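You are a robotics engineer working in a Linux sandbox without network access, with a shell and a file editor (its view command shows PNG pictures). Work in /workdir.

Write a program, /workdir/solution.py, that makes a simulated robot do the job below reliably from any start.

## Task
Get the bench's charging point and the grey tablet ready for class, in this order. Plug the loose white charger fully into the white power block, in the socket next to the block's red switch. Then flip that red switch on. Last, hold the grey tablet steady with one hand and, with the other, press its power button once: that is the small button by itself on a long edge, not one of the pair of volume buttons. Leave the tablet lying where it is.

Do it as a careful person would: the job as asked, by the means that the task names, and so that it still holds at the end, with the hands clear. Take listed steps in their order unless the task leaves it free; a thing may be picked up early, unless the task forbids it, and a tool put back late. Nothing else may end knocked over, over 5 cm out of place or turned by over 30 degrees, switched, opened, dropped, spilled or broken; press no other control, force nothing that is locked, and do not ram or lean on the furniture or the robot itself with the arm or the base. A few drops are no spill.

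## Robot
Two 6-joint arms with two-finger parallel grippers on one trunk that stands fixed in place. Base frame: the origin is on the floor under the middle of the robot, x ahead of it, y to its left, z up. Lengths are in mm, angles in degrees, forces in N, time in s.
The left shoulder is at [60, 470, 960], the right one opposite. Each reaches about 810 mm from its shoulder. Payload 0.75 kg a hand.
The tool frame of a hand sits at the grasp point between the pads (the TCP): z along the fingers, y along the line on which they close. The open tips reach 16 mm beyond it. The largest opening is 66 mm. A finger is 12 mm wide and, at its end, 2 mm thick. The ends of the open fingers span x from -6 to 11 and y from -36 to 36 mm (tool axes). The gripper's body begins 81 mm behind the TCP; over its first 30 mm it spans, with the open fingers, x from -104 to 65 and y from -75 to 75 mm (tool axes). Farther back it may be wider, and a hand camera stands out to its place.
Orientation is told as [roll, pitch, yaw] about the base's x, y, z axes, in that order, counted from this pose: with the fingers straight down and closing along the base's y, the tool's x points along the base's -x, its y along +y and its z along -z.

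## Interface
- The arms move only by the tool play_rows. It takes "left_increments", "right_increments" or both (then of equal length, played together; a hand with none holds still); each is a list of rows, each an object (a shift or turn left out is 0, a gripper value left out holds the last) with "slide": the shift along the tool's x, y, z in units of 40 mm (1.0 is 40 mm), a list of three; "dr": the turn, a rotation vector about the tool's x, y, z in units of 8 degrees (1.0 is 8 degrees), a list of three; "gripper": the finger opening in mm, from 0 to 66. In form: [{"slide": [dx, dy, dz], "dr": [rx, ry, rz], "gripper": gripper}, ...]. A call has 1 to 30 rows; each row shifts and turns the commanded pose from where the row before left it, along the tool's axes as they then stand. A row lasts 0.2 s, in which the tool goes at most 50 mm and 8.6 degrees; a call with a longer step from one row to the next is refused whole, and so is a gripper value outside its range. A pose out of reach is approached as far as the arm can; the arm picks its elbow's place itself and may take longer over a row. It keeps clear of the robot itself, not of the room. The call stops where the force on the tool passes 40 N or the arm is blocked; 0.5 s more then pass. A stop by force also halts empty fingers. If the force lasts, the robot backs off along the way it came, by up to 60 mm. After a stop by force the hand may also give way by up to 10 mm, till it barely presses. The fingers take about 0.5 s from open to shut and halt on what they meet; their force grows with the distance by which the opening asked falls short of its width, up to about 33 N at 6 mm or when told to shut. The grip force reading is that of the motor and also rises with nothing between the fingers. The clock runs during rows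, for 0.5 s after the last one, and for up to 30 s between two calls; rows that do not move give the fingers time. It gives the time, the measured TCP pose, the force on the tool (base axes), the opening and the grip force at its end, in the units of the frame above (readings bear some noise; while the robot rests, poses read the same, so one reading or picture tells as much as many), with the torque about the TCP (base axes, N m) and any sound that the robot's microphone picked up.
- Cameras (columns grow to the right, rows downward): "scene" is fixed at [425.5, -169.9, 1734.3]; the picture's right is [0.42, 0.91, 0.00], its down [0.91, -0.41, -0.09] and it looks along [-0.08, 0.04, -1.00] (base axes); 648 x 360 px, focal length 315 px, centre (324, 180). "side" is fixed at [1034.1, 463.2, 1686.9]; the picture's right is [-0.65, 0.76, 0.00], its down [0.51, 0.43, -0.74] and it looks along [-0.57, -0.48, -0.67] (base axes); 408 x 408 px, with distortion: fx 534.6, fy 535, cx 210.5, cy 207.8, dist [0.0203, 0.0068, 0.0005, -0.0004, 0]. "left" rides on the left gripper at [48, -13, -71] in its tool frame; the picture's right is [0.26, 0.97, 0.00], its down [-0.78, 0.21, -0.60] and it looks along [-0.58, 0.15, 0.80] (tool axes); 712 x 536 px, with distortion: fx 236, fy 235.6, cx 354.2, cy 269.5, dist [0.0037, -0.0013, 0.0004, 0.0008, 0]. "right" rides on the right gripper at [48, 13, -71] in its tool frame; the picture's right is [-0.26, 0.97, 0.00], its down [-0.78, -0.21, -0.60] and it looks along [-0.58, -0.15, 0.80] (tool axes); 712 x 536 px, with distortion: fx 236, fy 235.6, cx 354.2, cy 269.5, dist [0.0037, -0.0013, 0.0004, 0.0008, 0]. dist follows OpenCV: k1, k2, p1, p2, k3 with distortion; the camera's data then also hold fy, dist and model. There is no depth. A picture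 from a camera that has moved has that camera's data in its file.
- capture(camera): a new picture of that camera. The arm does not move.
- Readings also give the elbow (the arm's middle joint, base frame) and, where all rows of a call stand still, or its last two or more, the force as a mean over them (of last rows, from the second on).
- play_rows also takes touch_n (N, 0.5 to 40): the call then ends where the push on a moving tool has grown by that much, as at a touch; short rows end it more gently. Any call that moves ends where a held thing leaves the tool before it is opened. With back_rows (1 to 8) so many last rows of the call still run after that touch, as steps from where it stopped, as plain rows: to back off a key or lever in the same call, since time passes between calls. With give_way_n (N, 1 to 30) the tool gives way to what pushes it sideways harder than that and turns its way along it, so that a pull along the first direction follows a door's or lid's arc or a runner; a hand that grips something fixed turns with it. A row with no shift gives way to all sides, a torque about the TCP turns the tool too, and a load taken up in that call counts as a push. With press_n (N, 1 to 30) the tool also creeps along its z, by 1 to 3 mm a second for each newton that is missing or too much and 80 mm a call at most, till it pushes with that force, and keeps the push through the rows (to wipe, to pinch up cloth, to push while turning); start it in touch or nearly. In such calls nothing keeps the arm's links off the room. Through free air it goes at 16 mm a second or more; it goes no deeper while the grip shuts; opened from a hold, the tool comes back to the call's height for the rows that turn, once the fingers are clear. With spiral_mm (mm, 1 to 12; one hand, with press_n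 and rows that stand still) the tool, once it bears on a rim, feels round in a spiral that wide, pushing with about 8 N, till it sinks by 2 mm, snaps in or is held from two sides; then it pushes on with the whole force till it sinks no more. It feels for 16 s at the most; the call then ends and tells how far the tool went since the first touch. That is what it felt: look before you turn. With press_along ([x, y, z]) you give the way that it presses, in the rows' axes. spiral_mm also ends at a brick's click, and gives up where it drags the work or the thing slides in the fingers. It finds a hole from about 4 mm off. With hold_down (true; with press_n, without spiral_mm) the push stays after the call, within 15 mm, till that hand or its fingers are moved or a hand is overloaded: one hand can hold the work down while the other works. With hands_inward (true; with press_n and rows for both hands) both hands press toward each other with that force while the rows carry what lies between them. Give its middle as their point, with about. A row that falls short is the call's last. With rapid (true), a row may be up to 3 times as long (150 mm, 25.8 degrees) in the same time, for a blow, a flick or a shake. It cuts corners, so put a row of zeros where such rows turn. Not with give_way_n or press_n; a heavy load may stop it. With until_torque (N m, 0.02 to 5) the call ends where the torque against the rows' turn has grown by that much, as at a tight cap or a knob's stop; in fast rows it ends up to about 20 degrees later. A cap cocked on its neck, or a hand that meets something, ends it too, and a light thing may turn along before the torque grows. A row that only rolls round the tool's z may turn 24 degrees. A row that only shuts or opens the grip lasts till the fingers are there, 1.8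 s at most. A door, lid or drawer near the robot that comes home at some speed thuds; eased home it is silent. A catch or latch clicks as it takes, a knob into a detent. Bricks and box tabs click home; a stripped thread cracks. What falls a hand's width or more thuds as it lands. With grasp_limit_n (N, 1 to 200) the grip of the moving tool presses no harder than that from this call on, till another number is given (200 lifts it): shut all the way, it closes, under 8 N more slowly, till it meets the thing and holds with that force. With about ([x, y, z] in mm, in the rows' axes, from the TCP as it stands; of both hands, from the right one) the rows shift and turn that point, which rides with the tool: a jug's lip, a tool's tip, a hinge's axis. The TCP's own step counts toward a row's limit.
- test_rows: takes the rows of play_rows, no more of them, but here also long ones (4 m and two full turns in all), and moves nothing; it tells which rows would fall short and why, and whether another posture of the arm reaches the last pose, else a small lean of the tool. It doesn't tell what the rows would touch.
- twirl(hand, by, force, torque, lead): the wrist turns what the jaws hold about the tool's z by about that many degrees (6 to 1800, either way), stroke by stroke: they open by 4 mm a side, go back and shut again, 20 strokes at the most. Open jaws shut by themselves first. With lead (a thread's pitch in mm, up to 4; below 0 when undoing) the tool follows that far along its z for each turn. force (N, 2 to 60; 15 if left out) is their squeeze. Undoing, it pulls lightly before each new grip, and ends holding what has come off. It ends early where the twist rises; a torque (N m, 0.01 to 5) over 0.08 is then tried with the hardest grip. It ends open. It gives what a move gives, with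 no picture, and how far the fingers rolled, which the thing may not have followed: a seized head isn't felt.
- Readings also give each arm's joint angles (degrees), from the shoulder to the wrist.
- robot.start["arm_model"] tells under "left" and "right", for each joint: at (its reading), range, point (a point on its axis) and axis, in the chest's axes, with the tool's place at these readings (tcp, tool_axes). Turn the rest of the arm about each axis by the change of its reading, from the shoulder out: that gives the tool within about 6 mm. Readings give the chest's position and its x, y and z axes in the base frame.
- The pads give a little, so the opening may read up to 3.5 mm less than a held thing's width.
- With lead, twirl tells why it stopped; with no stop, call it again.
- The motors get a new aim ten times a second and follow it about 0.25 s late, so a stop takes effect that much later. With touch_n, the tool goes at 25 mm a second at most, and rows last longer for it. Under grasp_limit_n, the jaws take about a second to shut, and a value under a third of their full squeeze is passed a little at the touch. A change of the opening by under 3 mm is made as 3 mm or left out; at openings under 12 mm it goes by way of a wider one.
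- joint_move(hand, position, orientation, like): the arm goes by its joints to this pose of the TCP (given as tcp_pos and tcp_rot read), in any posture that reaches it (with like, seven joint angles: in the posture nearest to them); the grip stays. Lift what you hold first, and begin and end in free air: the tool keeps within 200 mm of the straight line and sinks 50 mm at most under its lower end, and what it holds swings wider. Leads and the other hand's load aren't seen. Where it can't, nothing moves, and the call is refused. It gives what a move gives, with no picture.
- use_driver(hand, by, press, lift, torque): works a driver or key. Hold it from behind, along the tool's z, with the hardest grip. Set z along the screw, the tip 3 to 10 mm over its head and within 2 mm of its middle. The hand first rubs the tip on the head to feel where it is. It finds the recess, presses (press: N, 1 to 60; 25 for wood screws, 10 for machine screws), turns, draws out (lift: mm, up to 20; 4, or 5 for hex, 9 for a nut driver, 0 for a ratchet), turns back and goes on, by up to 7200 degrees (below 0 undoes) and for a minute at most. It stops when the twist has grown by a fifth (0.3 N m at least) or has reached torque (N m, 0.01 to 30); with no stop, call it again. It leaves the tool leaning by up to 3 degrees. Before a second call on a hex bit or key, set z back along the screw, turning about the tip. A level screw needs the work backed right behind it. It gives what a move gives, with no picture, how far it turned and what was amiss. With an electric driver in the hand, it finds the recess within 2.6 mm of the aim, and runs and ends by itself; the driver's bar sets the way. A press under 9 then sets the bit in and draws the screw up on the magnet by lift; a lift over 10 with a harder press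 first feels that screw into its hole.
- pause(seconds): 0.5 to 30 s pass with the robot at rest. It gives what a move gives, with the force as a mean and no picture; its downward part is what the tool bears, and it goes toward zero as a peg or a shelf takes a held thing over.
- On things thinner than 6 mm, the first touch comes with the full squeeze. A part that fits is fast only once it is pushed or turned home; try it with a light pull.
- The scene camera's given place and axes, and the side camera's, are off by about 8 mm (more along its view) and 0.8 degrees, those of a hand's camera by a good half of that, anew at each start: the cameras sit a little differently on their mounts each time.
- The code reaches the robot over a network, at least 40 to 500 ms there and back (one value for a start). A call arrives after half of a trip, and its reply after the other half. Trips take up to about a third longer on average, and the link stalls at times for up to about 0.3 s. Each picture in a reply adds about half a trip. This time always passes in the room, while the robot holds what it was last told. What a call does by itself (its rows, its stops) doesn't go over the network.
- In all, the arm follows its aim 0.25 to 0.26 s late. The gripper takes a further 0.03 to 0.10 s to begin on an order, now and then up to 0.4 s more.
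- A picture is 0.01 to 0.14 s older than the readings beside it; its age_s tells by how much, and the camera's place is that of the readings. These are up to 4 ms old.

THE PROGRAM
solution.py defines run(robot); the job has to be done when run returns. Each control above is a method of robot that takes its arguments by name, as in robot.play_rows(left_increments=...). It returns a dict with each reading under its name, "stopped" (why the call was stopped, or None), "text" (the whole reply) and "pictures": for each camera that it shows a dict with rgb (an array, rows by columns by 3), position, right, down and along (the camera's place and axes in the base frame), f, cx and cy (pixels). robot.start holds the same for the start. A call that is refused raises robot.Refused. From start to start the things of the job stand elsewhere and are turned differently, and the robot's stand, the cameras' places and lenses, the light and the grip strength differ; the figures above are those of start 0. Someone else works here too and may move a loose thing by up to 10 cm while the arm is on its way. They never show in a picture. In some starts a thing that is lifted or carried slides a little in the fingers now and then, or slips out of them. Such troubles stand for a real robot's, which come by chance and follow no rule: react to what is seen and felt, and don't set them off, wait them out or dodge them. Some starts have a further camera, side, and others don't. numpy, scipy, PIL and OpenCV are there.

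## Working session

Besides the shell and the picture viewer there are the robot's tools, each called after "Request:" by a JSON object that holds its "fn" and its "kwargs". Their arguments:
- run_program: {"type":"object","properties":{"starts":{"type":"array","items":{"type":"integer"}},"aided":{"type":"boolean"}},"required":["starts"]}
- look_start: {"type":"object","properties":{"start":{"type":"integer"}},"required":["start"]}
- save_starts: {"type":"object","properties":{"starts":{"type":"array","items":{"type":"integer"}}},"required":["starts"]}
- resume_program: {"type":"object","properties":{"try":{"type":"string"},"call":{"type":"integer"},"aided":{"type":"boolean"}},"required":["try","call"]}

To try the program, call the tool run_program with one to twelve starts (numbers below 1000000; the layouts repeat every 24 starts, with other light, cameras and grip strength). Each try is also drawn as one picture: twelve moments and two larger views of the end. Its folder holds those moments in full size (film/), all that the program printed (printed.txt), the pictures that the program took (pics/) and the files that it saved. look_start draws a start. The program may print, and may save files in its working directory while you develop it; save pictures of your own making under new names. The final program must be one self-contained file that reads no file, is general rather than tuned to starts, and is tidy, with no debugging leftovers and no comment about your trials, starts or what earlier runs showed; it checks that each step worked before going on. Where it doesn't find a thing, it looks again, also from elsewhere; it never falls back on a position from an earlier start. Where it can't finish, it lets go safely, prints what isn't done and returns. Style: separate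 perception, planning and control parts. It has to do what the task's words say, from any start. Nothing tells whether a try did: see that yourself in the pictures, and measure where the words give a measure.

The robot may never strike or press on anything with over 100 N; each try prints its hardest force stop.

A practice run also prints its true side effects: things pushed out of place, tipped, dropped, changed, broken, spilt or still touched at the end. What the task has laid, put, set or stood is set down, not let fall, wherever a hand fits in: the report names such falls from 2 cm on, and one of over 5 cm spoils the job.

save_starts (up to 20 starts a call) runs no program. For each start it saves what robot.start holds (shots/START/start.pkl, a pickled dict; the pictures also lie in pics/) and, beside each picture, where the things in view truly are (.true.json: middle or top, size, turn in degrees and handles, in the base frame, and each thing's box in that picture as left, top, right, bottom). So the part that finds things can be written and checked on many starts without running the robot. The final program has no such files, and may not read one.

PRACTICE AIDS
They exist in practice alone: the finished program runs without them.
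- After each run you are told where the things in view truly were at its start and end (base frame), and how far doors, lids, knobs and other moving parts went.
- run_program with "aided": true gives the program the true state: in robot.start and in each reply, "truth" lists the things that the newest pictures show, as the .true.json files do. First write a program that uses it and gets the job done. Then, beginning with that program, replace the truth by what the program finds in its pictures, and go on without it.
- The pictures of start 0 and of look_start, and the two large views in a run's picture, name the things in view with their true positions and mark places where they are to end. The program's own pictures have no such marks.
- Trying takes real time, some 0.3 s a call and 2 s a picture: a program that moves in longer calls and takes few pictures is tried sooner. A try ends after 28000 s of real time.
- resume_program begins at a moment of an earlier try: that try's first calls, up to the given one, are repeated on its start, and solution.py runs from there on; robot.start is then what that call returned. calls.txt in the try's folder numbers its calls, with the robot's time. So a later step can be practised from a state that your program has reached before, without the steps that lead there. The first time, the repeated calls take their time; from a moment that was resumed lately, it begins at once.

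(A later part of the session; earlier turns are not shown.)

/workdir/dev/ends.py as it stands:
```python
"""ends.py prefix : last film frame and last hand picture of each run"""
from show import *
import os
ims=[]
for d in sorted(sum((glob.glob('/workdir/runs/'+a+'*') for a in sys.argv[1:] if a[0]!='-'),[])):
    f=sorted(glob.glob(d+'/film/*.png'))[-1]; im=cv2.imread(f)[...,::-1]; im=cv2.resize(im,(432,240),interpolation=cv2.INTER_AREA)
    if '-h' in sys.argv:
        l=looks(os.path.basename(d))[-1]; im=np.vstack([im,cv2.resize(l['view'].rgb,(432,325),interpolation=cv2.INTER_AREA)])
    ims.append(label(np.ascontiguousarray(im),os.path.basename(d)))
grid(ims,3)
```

Request:
{"fn": "run_program", "kwargs": {"starts": [142,143,144,145,146,147,148,149,150,151,152,153]}}

```text
start 142: the program ran to its end; ended at 223 s after 151 calls; force stops 0; side effects: none; picture: runs/075_start142/film.png
truly, at the start (base frame, mm): charger middle [324.0, -30.0, 736.0], turned -19.0 degrees; desk socket middle [627.0, -235.0, 746.0], turned -90.0 degrees; power block switch middle [547.0, -230.0, 748.0], turned to -12.0 degrees (shut -12.0, open 12.0); tablet middle [340.0, 120.0, 710.0], turned 90.0 degrees; grey tablet volume down button middle [306.0, 52.0, 712.0], slid to -0.0 (shut 0.0, open 0.0); grey tablet volume up button middle [284.0, 52.0, 712.0], slid to -0.0 (shut 0.0, open 0.0); charging plug middle [465.0, 101.0, 708.0], turned 0.0 degrees; charging lead middle [454.0, -25.0, 710.0]; spray bottle trigger middle [780.0, 63.0, 930.0], turned to -0.0 degrees (shut 0.0, open 20.0)
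truly, at the end (base frame, mm): charger middle [627.0, -234.0, 771.0], turned -90.0 degrees; desk socket middle [627.0, -235.0, 746.0], turned -90.0 degrees; power block switch middle [547.0, -230.0, 748.0], turned to 11.9 degrees (shut -12.0, open 12.0); tablet middle [341.0, 119.0, 710.0], turned 89.0 degrees; grey tablet power button middle [418.0, 50.0, 712.0], slid to -0.0 (shut 0.0, open 0.0); tablet middle [510.0, 615.0, 710.0], turned 176.0 degrees; charging plug middle [465.0, 101.0, 708.0], turned 2.0 degrees
truly, parts that move: power block switch turns from -12 (shut) to 12 (open) degrees: -12 at the start, -12 to 11.9 on the way, 11.9 at the end; grey tablet volume down button slides from 0 (shut) to 0 (open) mm: -0 at the start, -0 to -0 on the way, -0 at the end; grey tablet volume up button slides from 0 (shut) to 0 (open) mm: -0 at the start, -0 to -0 on the way, -0 at the end; spray bottle trigger turns from 0 (shut) to 20 (open) degrees: -0 at the start, -0 to -0 on the way, -0 at the end; grey tablet power button slides from 0 (shut) to 0 (open) mm: -0 at the start, -0 to -0 on the way, -0 at the end

start 143: the program ran to its end; ended at 224 s after 132 calls; force stops 1, the hardest at 40 N; side effects: none; picture: runs/075_start143/film.png
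truly, at the start (base frame, mm): charger middle [305.0, -56.0, 736.0], turned 108.0 degrees; desk socket middle [627.0, -185.0, 746.0], turned -90.0 degrees; power block switch middle [547.0, -180.0, 748.0], turned to -12.0 degrees (shut -12.0, open 12.0); tablet middle [340.0, 170.0, 710.0], turned 90.0 degrees; grey tablet power button middle [418.0, 102.0, 712.0], slid to -0.0 (shut 0.0, open 0.0); charging lead middle [491.0, -56.0, 710.0]; grey tablet volume down button middle [306.0, 102.0, 712.0], slid to -0.0 (shut 0.0, open 0.0); charging plug middle [465.0, 151.0, 708.0], turned 0.0 degrees
truly, at the end (base frame, mm): charger middle [627.0, -186.0, 771.0], turned -90.0 degrees; desk socket middle [627.0, -185.0, 746.0], turned -90.0 degrees; power block switch middle [547.0, -180.0, 748.0], turned to 11.9 degrees (shut -12.0, open 12.0); tablet middle [342.0, 170.0, 710.0], turned 89.0 degrees; charging plug middle [465.0, 151.0, 708.0], turned 0.0 degrees
truly, parts that move: power block switch turns from -12 (shut) to 12 (open) degrees: -12 at the start, -12 to 11.9 on the way, 11.9 at the end; grey tablet power button slides from 0 (shut) to 0 (open) mm: -0 at the start, -0 to -0 on the way, -0 at the end; grey tablet volume down button slides from 0 (shut) to 0 (open) mm: -0 at the start, -0 to -0 on the way, -0 at the end; spray bottle trigger turns from 0 (shut) to 20 (open) degrees: -0 at the start, -0 to -0 on the way, -0 at the end; grey tablet volume up button slides from 0 (shut) to 0 (open) mm: -0 at the start, -0 to -0 on the way, -0 at the end

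start 144: the program ran to its end; ended at 255 s after 136 calls; force stops 0; side effects: none; picture: runs/075_start144/film.png
truly, at the start (base frame, mm): charger middle [291.0, -62.0, 736.0], turned -65.0 degrees; desk socket middle [627.0, -285.0, 746.0], turned -90.0 degrees; power block switch middle [547.0, -280.0, 748.0], turned to -12.0 degrees (shut -12.0, open 12.0); tablet middle [340.0, 70.0, 710.0], turned 90.0 degrees; grey tablet power button middle [418.0, 2.0, 712.0], slid to -0.0 (shut 0.0, open 0.0); charging plug middle [465.0, 51.0, 708.0], turned 0.0 degrees; charging lead middle [452.0, -59.0, 711.0]; spray bottle trigger middle [780.0, 13.0, 930.0], turned to -0.0 degrees (shut 0.0, open 20.0)
truly, at the end (base frame, mm): charger middle [627.0, -285.0, 770.0], turned -90.0 degrees; desk socket middle [627.0, -285.0, 746.0], turned -90.0 degrees; power block switch middle [547.0, -280.0, 748.0], turned to 12.0 degrees (shut -12.0, open 12.0); tablet middle [341.0, 71.0, 710.0], turned 90.0 degrees; grey tablet power button middle [419.0, 3.0, 712.0], slid to -0.0 (shut 0.0, open 0.0); tablet middle [510.0, 565.0, 710.0], turned 176.0 degrees
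truly, parts that move: power block switch turns from -12 (shut) to 12 (open) degrees: -12 at the start, -12 to 12 on the way, 12 at the end; grey tablet power button slides from 0 (shut) to 0 (open) mm: -0 at the start, -0 to -0 on the way, -0 at the end; spray bottle trigger turns from 0 (shut) to 20 (open) degrees: -0 at the start, -0 to -0 on the way, -0 at the end; grey tablet volume down button slides from 0 (shut) to 0 (open) mm: -0 at the start, -0 to -0 on the way, -0 at the end; grey tablet volume up button slides from 0 (shut) to 0 (open) mm: -0 at the start, -0 to -0 on the way, -0 at the end

start 145: the program ran to its end; ended at 241 s after 132 calls; force stops 0; side effects: none; picture: runs/075_start145/film.png
truly, at the start (base frame, mm): charger middle [296.0, -56.0, 736.0], turned -150.0 degrees; desk socket middle [627.0, -285.0, 746.0], turned -90.0 degrees; power block switch middle [547.0, -280.0, 748.0], turned to -12.0 degrees (shut -12.0, open 12.0); tablet middle [340.0, 70.0, 710.0], turned 90.0 degrees; grey tablet power button middle [418.0, 2.0, 712.0], slid to -0.0 (shut 0.0, open 0.0); charging plug middle [465.0, 51.0, 708.0], turned 0.0 degrees; charging lead middle [501.0, -76.0, 711.0]; spray bottle trigger middle [780.0, 13.0, 930.0], turned to -0.0 degrees (shut 0.0, open 20.0)
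truly, at the end (base frame, mm): charger middle [627.0, -284.0, 771.0], turned -90.0 degrees; desk socket middle [627.0, -285.0, 746.0], turned -90.0 degrees; power block switch middle [547.0, -280.0, 748.0], turned to 11.9 degrees (shut -12.0, open 12.0); tablet middle [342.0, 70.0, 710.0], turned 89.0 degrees; grey tablet power button middle [418.0, 1.0, 712.0], slid to -0.0 (shut 0.0, open 0.0)
truly, parts that move: power block switch turns from -12 (shut) to 12 (open) degrees: -12 at the start, -12 to 11.9 on the way, 11.9 at the end; grey tablet power button slides from 0 (shut) to 0 (open) mm: -0 at the start, -0 to -0 on the way, -0 at the end; spray bottle trigger turns from 0 (shut) to 20 (open) degrees: -0 at the start, -0 to -0 on the way, -0 at the end; grey tablet volume down button slides from 0 (shut) to 0 (open) mm: -0 at the start, -0 to -0 on the way, -0 at the end; grey tablet volume up button slides from 0 (shut) to 0 (open) mm: -0 at the start, -0 to -0 on the way, -0 at the end

start 146: the program ran to its end; ended at 476 s after 266 calls; force stops 0; side effects: none; picture: runs/075_start146/film.png
truly, at the start (base frame, mm): charger middle [282.0, -137.0, 736.0], turned 130.0 degrees; desk socket middle [627.0, -285.0, 746.0], turned -90.0 degrees; power block switch middle [547.0, -280.0, 748.0], turned to -12.0 degrees (shut -12.0, open 12.0); tablet middle [340.0, 70.0, 710.0], turned 90.0 degrees; grey tablet power button middle [418.0, 2.0, 712.0], slid to -0.0 (shut 0.0, open 0.0); charging plug middle [465.0, 51.0, 708.0], turned 0.0 degrees; charging lead middle [489.0, -143.0, 710.0]; spray bottle trigger middle [780.0, 13.0, 930.0], turned to -0.0 degrees (shut 0.0, open 20.0)
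truly, at the end (base frame, mm): charger middle [627.0, -285.0, 771.0], turned -90.0 degrees; desk socket middle [627.0, -285.0, 746.0], turned -90.0 degrees; power block switch middle [547.0, -280.0, 748.0], turned to 12.0 degrees (shut -12.0, open 12.0); tablet middle [343.0, 72.0, 710.0], turned 90.0 degrees; grey tablet power button middle [421.0, 4.0, 712.0], slid to -0.0 (shut 0.0, open 0.0)
truly, parts that move: power block switch turns from -12 (shut) to 12 (open) degrees: -12 at the start, -12 to 12 on the way, 12 at the end; grey tablet power button slides from 0 (shut) to 0 (open) mm: -0 at the start, -0 to -0 on the way, -0 at the end; spray bottle trigger turns from 0 (shut) to 20 (open) degrees: -0 at the start, -0 to -0 on the way, -0 at the end; grey tablet volume up button slides from 0 (shut) to 0 (open) mm: -0 at the start, -0 to -0 on the way, -0 at the end; grey tablet volume down button slides from 0 (shut) to 0 (open) mm: -0 at the start, -0 to -0 on the way, -0 at the end

start 147: the program ran to its end; ended at 324 s after 217 calls; force stops 0; side effects: none; picture: runs/075_start147/film.png
truly, at the start (base frame, mm): charger middle [350.0, -7.0, 736.0], turned 3.0 degrees; desk socket middle [577.0, -235.0, 746.0], turned -90.0 degrees; power block switch middle [497.0, -230.0, 748.0], turned to -12.0 degrees (shut -12.0, open 12.0); tablet middle [290.0, 120.0, 710.0], turned 90.0 degrees; grey tablet power button middle [368.0, 52.0, 712.0], slid to -0.0 (shut 0.0, open 0.0); charging plug middle [415.0, 101.0, 708.0], turned 0.0 degrees; charging lead middle [444.0, 14.0, 710.0]
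truly, at the end (base frame, mm): charger middle [577.0, -235.0, 771.0], turned -90.0 degrees; desk socket middle [577.0, -235.0, 746.0], turned -90.0 degrees; power block switch middle [497.0, -230.0, 748.0], turned to 11.9 degrees (shut -12.0, open 12.0); tablet middle [294.0, 120.0, 710.0], turned 88.0 degrees; tablet middle [460.0, 615.0, 710.0], turned 176.0 degrees; charging plug middle [415.0, 101.0, 708.0], turned -2.0 degrees
truly, parts that move: power block switch turns from -12 (shut) to 12 (open) degrees: -12 at the start, -12 to 11.9 on the way, 11.9 at the end; grey tablet power button slides from 0 (shut) to 0 (open) mm: -0 at the start, -0 to -0 on the way, -0 at the end; spray bottle trigger turns from 0 (shut) to 20 (open) degrees: -0 at the start, -0 to -0 on the way, -0 at the end; grey tablet volume down button slides from 0 (shut) to 0 (open) mm: -0 at the start, -0 to -0 on the way, -0 at the end; grey tablet volume up button slides from 0 (shut) to 0 (open) mm: -0 at the start, -0 to -0 on the way, -0 at the end

start 148: the program ran to its end; ended at 184 s after 110 calls; force stops 0; side effects: none; picture: runs/075_start148/film.png
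truly, at the start (base frame, mm): charger middle [325.0, -144.0, 736.0], turned 146.0 degrees; desk socket middle [577.0, -285.0, 746.0], turned -90.0 degrees; power block switch middle [497.0, -280.0, 748.0], turned to -12.0 degrees (shut -12.0, open 12.0); tablet middle [290.0, 70.0, 710.0], turned 90.0 degrees; grey tablet power button middle [368.0, 2.0, 712.0], slid to -0.0 (shut 0.0, open 0.0); charging plug middle [415.0, 51.0, 708.0], turned 0.0 degrees; charging lead middle [505.0, -117.0, 710.0]; spray bottle trigger middle [730.0, 13.0, 930.0], turned to -0.0 degrees (shut 0.0, open 20.0); spray bottle middle [730.0, 50.0, 840.0], turned 90.0 degrees
truly, at the end (base frame, mm): charger middle [577.0, -285.0, 771.0], turned -90.0 degrees; desk socket middle [577.0, -285.0, 746.0], turned -90.0 degrees; power block switch middle [497.0, -280.0, 748.0], turned to 11.9 degrees (shut -12.0, open 12.0); tablet middle [290.0, 68.0, 710.0], turned 88.0 degrees; grey tablet power button middle [365.0, -3.0, 712.0], slid to -0.0 (shut 0.0, open 0.0); tablet middle [460.0, 565.0, 710.0], turned 176.0 degrees; notebook middle [675.0, 450.0, 711.0], turned -93.0 degrees; highlighter middle [671.0, 265.0, 713.0], turned 95.0 degrees; pen middle [680.0, 325.0, 710.0], turned -4.0 degrees; charging plug middle [415.0, 51.0, 708.0], turned 0.0 degrees; charging lead middle [545.0, -110.0, 714.0]
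truly, parts that move: power block switch turns from -12 (shut) to 12 (open) degrees: -12 at the start, -12 to 11.9 on the way, 11.9 at the end; grey tablet power button slides from 0 (shut) to 0 (open) mm: -0 at the start, -0 to -0 on the way, -0 at the end; spray bottle trigger turns from 0 (shut) to 20 (open) degrees: -0 at the start, -0 to -0 on the way, -0 at the end; grey tablet volume down button slides from 0 (shut) to 0 (open) mm: -0 at the start, -0 to -0 on the way, -0 at the end; grey tablet volume up button slides from 0 (shut) to 0 (open) mm: -0 at the start, -0 to -0 on the way, -0 at the end

start 149: the program ran to its end; ended at 266 s after 168 calls; force stops 1, the hardest at 40 N; side effects: none; picture: runs/075_start149/film.png
truly, at the start (base frame, mm): charger middle [348.0, -20.0, 737.0], turned -103.0 degrees; desk socket middle [627.0, -235.0, 746.0], turned -90.0 degrees; power block switch middle [547.0, -230.0, 748.0], turned to -12.0 degrees (shut -12.0, open 12.0); tablet middle [340.0, 120.0, 710.0], turned 90.0 degrees; grey tablet volume up button middle [284.0, 52.0, 712.0], slid to -0.0 (shut 0.0, open 0.0); charging plug middle [465.0, 101.0, 708.0], turned 0.0 degrees; charging lead middle [513.0, -17.0, 711.0]; spray bottle trigger middle [780.0, 63.0, 930.0], turned to -0.0 degrees (shut 0.0, open 20.0)
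truly, at the end (base frame, mm): charger middle [627.0, -236.0, 771.0], turned -90.0 degrees; desk socket middle [627.0, -235.0, 746.0], turned -90.0 degrees; power block switch middle [547.0, -230.0, 748.0], turned to 11.9 degrees (shut -12.0, open 12.0); tablet middle [343.0, 121.0, 710.0], turned 89.0 degrees; grey tablet power button middle [420.0, 52.0, 712.0], slid to -0.0 (shut 0.0, open 0.0); tablet middle [510.0, 615.0, 710.0], turned 176.0 degrees; charging plug middle [465.0, 101.0, 708.0], turned 0.0 degrees
truly, parts that move: power block switch turns from -12 (shut) to 12 (open) degrees: -12 at the start, -12 to 11.9 on the way, 11.9 at the end; grey tablet volume up button slides from 0 (shut) to 0 (open) mm: -0 at the start, -0 to -0 on the way, -0 at the end; spray bottle trigger turns from 0 (shut) to 20 (open) degrees: -0 at the start, -0 to -0 on the way, -0 at the end; grey tablet volume down button slides from 0 (shut) to 0 (open) mm: -0 at the start, -0 to -0 on the way, -0 at the end; grey tablet power button slides from 0 (shut) to 0 (open) mm: -0 at the start, -0 to -0 on the way, -0 at the end

start 150: the program ran to its end; ended at 302 s after 166 calls; force stops 1, the hardest at 40 N; side effects: none; picture: runs/075_start150/film.png
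truly, at the start (base frame, mm): charger middle [237.0, -100.0, 736.0], turned 145.0 degrees; desk socket middle [577.0, -235.0, 746.0], turned -90.0 degrees; power block switch middle [497.0, -230.0, 748.0], turned to -12.0 degrees (shut -12.0, open 12.0); tablet middle [290.0, 120.0, 710.0], turned 90.0 degrees; charging plug middle [415.0, 101.0, 708.0], turned 0.0 degrees; charging lead middle [448.0, -89.0, 710.0]; spray bottle trigger middle [730.0, 63.0, 930.0], turned to -0.0 degrees (shut 0.0, open 20.0); spray bottle middle [730.0, 100.0, 840.0], turned 90.0 degrees
truly, at the end (base frame, mm): charger middle [577.0, -234.0, 772.0], turned -90.0 degrees; desk socket middle [577.0, -235.0, 746.0], turned -90.0 degrees; power block switch middle [497.0, -230.0, 748.0], turned to 12.0 degrees (shut -12.0, open 12.0); tablet middle [291.0, 120.0, 710.0], turned 90.0 degrees; tablet middle [460.0, 615.0, 710.0], turned 176.0 degrees; charging plug middle [415.0, 101.0, 708.0], turned 0.0 degrees; highlighter middle [671.0, 315.0, 713.0], turned 95.0 degrees; pen middle [680.0, 375.0, 710.0], turned -4.0 degrees
truly, parts that move: power block switch turns from -12 (shut) to 12 (open) degrees: -12 at the start, -12 to 12 on the way, 12 at the end; spray bottle trigger turns from 0 (shut) to 20 (open) degrees: -0 at the start, -0 to -0 on the way, -0 at the end; grey tablet volume up button slides from 0 (shut) to 0 (open) mm: -0 at the start, -0 to -0 on the way, -0 at the end; grey tablet volume down button slides from 0 (shut) to 0 (open) mm: -0 at the start, -0 to -0 on the way, -0 at the end; grey tablet power button slides from 0 (shut) to 0 (open) mm: -0 at the start, -0 to -0 on the way, -0 at the end

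start 151: the program ran to its end; ended at 220 s after 117 calls; force stops 0; side effects: none; picture: runs/075_start151/film.png
truly, at the start (base frame, mm): charger middle [321.0, -87.0, 736.0], turned -95.0 degrees; desk socket middle [627.0, -235.0, 746.0], turned -90.0 degrees; power block switch middle [547.0, -230.0, 748.0], turned to -12.0 degrees (shut -12.0, open 12.0); tablet middle [340.0, 120.0, 710.0], turned 90.0 degrees; grey tablet power button middle [418.0, 52.0, 712.0], slid to -0.0 (shut 0.0, open 0.0); grey tablet volume down button middle [306.0, 52.0, 712.0], slid to -0.0 (shut 0.0, open 0.0); charging plug middle [465.0, 101.0, 708.0], turned 0.0 degrees; charging lead middle [489.0, -55.0, 710.0]; spray bottle trigger middle [780.0, 63.0, 930.0], turned to -0.0 degrees (shut 0.0, open 20.0)
truly, at the end (base frame, mm): charger middle [627.0, -235.0, 771.0], turned -90.0 degrees; desk socket middle [627.0, -235.0, 746.0], turned -90.0 degrees; power block switch middle [547.0, -230.0, 748.0], turned to 11.9 degrees (shut -12.0, open 12.0); tablet middle [343.0, 121.0, 710.0], turned 89.0 degrees; grey tablet power button middle [419.0, 51.0, 712.0], slid to -0.0 (shut 0.0, open 0.0); tablet middle [510.0, 615.0, 710.0], turned 176.0 degrees; charging plug middle [465.0, 101.0, 708.0], turned 4.0 degrees
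truly, parts that move: power block switch turns from -12 (shut) to 12 (open) degrees: -12 at the start, -12 to 11.9 on the way, 11.9 at the end; grey tablet power button slides from 0 (shut) to 0 (open) mm: -0 at the start, -0 to -0 on the way, -0 at the end; grey tablet volume down button slides from 0 (shut) to 0 (open) mm: -0 at the start, -0 to -0 on the way, -0 at the end; spray bottle trigger turns from 0 (shut) to 20 (open) degrees: -0 at the start, -0 to -0 on the way, -0 at the end; grey tablet volume up button slides from 0 (shut) to 0 (open) mm: -0 at the start, -0 to -0 on the way, -0 at the end

start 152: the program ran to its end; ended at 358 s after 203 calls; force stops 1, the hardest at 40 N; side effects: none; picture: runs/075_start152/film.png
truly, at the start (base frame, mm): charger middle [289.0, -77.0, 736.0], turned -78.0 degrees; desk socket middle [627.0, -235.0, 746.0], turned -90.0 degrees; power block switch middle [547.0, -230.0, 748.0], turned to -12.0 degrees (shut -12.0, open 12.0); tablet middle [340.0, 120.0, 710.0], turned 90.0 degrees; charging plug middle [465.0, 101.0, 708.0], turned 0.0 degrees; charging lead middle [460.0, -52.0, 710.0]; spray bottle trigger middle [780.0, 63.0, 930.0], turned to -0.0 degrees (shut 0.0, open 20.0)
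truly, at the end (base frame, mm): charger middle [627.0, -234.0, 771.0], turned -90.0 degrees; desk socket middle [627.0, -235.0, 746.0], turned -90.0 degrees; power block switch middle [547.0, -230.0, 748.0], turned to 12.0 degrees (shut -12.0, open 12.0); tablet middle [344.0, 120.0, 710.0], turned 88.0 degrees; grey tablet power button middle [419.0, 49.0, 712.0], slid to -0.0 (shut 0.0, open 0.0); tablet middle [510.0, 615.0, 710.0], turned 176.0 degrees; charging plug middle [465.0, 101.0, 708.0], turned 0.0 degrees
truly, parts that move: power block switch turns from -12 (shut) to 12 (open) degrees: -12 at the start, -12 to 12 on the way, 12 at the end; spray bottle trigger turns from 0 (shut) to 20 (open) degrees: -0 at the start, -0 to -0 on the way, -0 at the end; grey tablet volume up button slides from 0 (shut) to 0 (open) mm: -0 at the start, -0 to -0 on the way, -0 at the end; grey tablet power button slides from 0 (shut) to 0 (open) mm: -0 at the start, -0 to -0 on the way, -0 at the end; grey tablet volume down button slides from 0 (shut) to 0 (open) mm: -0 at the start, -0 to -0 on the way, -0 at the end

start 153: the program ran to its end; ended at 478 s after 267 calls; force stops 0; side effects: none; picture: runs/075_start153/film.png
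truly, at the start (base frame, mm): charger middle [239.0, -68.0, 737.0], turned -127.0 degrees; desk socket middle [577.0, -235.0, 746.0], turned -90.0 degrees; power block switch middle [497.0, -230.0, 748.0], turned to -12.0 degrees (shut -12.0, open 12.0); tablet middle [290.0, 120.0, 710.0], turned 90.0 degrees; grey tablet volume down button middle [256.0, 52.0, 712.0], slid to -0.0 (shut 0.0, open 0.0); charging plug middle [415.0, 101.0, 708.0], turned 0.0 degrees; charging lead middle [432.0, -61.0, 710.0]; spray bottle trigger middle [730.0, 63.0, 930.0], turned to -0.0 degrees (shut 0.0, open 20.0); spray bottle middle [730.0, 100.0, 840.0], turned 90.0 degrees
truly, at the end (base frame, mm): charger middle [577.0, -234.0, 771.0], turned -90.0 degrees; desk socket middle [577.0, -235.0, 746.0], turned -90.0 degrees; power block switch middle [497.0, -230.0, 748.0], turned to 11.9 degrees (shut -12.0, open 12.0); tablet middle [290.0, 119.0, 710.0], turned 90.0 degrees; tablet middle [460.0, 615.0, 710.0], turned 176.0 degrees; charging plug middle [415.0, 101.0, 708.0], turned -3.0 degrees; highlighter middle [671.0, 315.0, 713.0], turned 95.0 degrees; pen middle [680.0, 375.0, 710.0], turned -4.0 degrees
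truly, parts that move: power block switch turns from -12 (shut) to 12 (open) degrees: -12 at the start, -12 to 11.9 on the way, 11.9 at the end; grey tablet volume down button slides from 0 (shut) to 0 (open) mm: -0 at the start, -0 to -0 on the way, -0 at the end; spray bottle trigger turns from 0 (shut) to 20 (open) degrees: -0 at the start, -0 to -0 on the way, -0 at the end; grey tablet volume up button slides from 0 (shut) to 0 (open) mm: -0 at the start, -0 to -0 on the way, -0 at the end; grey tablet power button slides from 0 (shut) to 0 (open) mm: -0 at the start, -0 to -0 on the way, -0 at the end
The charger slipped in the fingers; taking it anew.
```

```bash
cd /workdir/dev; python3 ends.py 075; ls /workdir; wc -l /workdir/solution.py
```

```text
__pycache__
dev
pics
runs
shots
solution.py
src
start0
1740 /workdir/solution.py
```

View /workdir/dev/a.png

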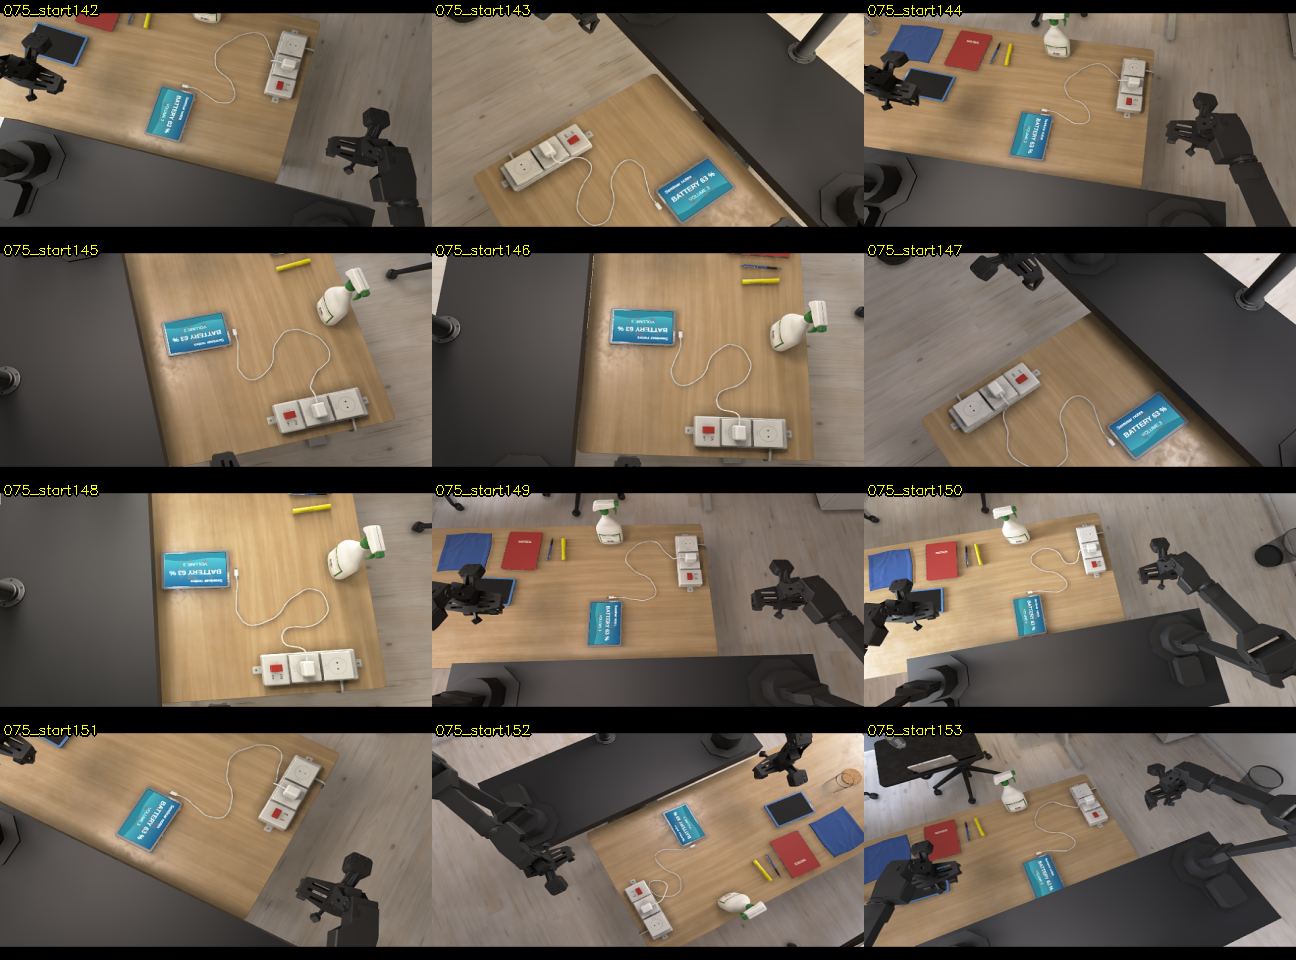

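```bash
cd /workdir/runs; ls | grep 075; d=$(ls -d 075*150*/ | head -1); echo $d; ls $d; cat $d/printed.txt; cat $d/calls.txt | cut -c1-220 | head -120
```

```text
075_start142
075_start143
075_start144
075_start145
075_start146
075_start147
075_start148
075_start149
075_start150
075_start151
075_start152
075_start153
075_start150/
calls.txt
film
film.png
pics
printed.txt
solution.py
1 3.1 s play_rows
2 5.3 s play_rows
3 5.7 s capture
4 6.2 s capture
5 10.6 s play_rows
6 11.0 s capture
7 14.6 s play_rows
8 15.0 s capture
9 15.5 s capture
10 19.6 s play_rows
11 19.9 s capture
12 26.1 s play_rows
13 27.6 s play_rows
14 27.9 s capture
15 30.3 s play_rows
16 31.3 s play_rows
17 32.4 s play_rows
18 32.8 s capture
19 34.9 s play_rows
20 36.0 s play_rows
21 37.1 s play_rows
22 37.4 s capture
23 39.9 s play_rows
24 41.3 s play_rows
25 41.7 s capture
26 44.0 s play_rows
27 49.5 s play_rows
28 50.8 s play_rows
29 51.1 s capture
30 53.8 s play_rows
31 54.8 s play_rows
32 55.1 s capture
33 57.6 s play_rows
34 59.1 s play_rows
35 63.4 s play_rows
36 64.4 s play_rows
37 65.9 s play_rows
38 67.6 s play_rows
39 68.0 s capture
40 70.6 s play_rows
41 71.0 s capture
42 73.2 s play_rows
43 74.5 s play_rows
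44 76.8 s play_rows
45 78.3 s play_rows
46 80.0 s play_rows
47 80.3 s capture
48 82.5 s play_rows
49 85.7 s play_rows
50 86.1 s capture
51 88.7 s play_rows
52 89.8 s play_rows
53 90.9 s play_rows
54 91.3 s capture
55 93.8 s play_rows
56 94.8 s play_rows
57 95.2 s capture
58 97.0 s play_rows
59 98.1 s play_rows
60 99.1 s play_rows
61 99.5 s capture
62 102.2 s play_rows
63 102.6 s capture
64 115.7 s play_rows
65 116.1 s capture
66 120.9 s play_rows
67 123.1 s play_rows
68 126.3 s play_rows
69 127.8 s play_rows
70 129.9 s play_rows
71 130.2 s capture
72 132.3 s play_rows
73 134.0 s play_rows
74 138.1 s play_rows
75 139.3 s play_rows
76 140.8 s play_rows
77 144.7 s play_rows
78 148.6 s play_rows
79 150.6 s play_rows
80 152.1 s play_rows
81 153.8 s play_rows
82 157.9 s play_rows
83 159.3 s play_rows
84 159.6 s capture
85 161.4 s play_rows
86 163.2 s play_rows
87 167.0 s play_rows
88 168.5 s play_rows
89 169.6 s play_rows
90 170.7 s play_rows
91 171.0 s capture
92 172.5 s play_rows
93 172.9 s capture
94 174.4 s play_rows
95 175.5 s play_rows
96 179.0 s play_rows
97 180.4 s play_rows
98 182.1 s play_rows
99 186.0 s play_rows
100 187.1 s play_rows
101 187.5 s capture
102 192.3 s play_rows
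103 192.8 s capture
104 193.3 s capture
105 198.5 s play_rows
106 198.9 s capture
107 202.9 s play_rows
108 203.2 s capture
109 204.0 s capture
110 208.3 s play_rows
111 212.7 s play_rows
112 213.0 s capture
113 217.2 s play_rows
114 217.6 s capture
115 219.4 s play_rows
116 221.3 s play_rows
117 222.9 s play_rows
118 226.7 s play_rows
119 231.0 s play_rows
120 232.0 s play_rows
```

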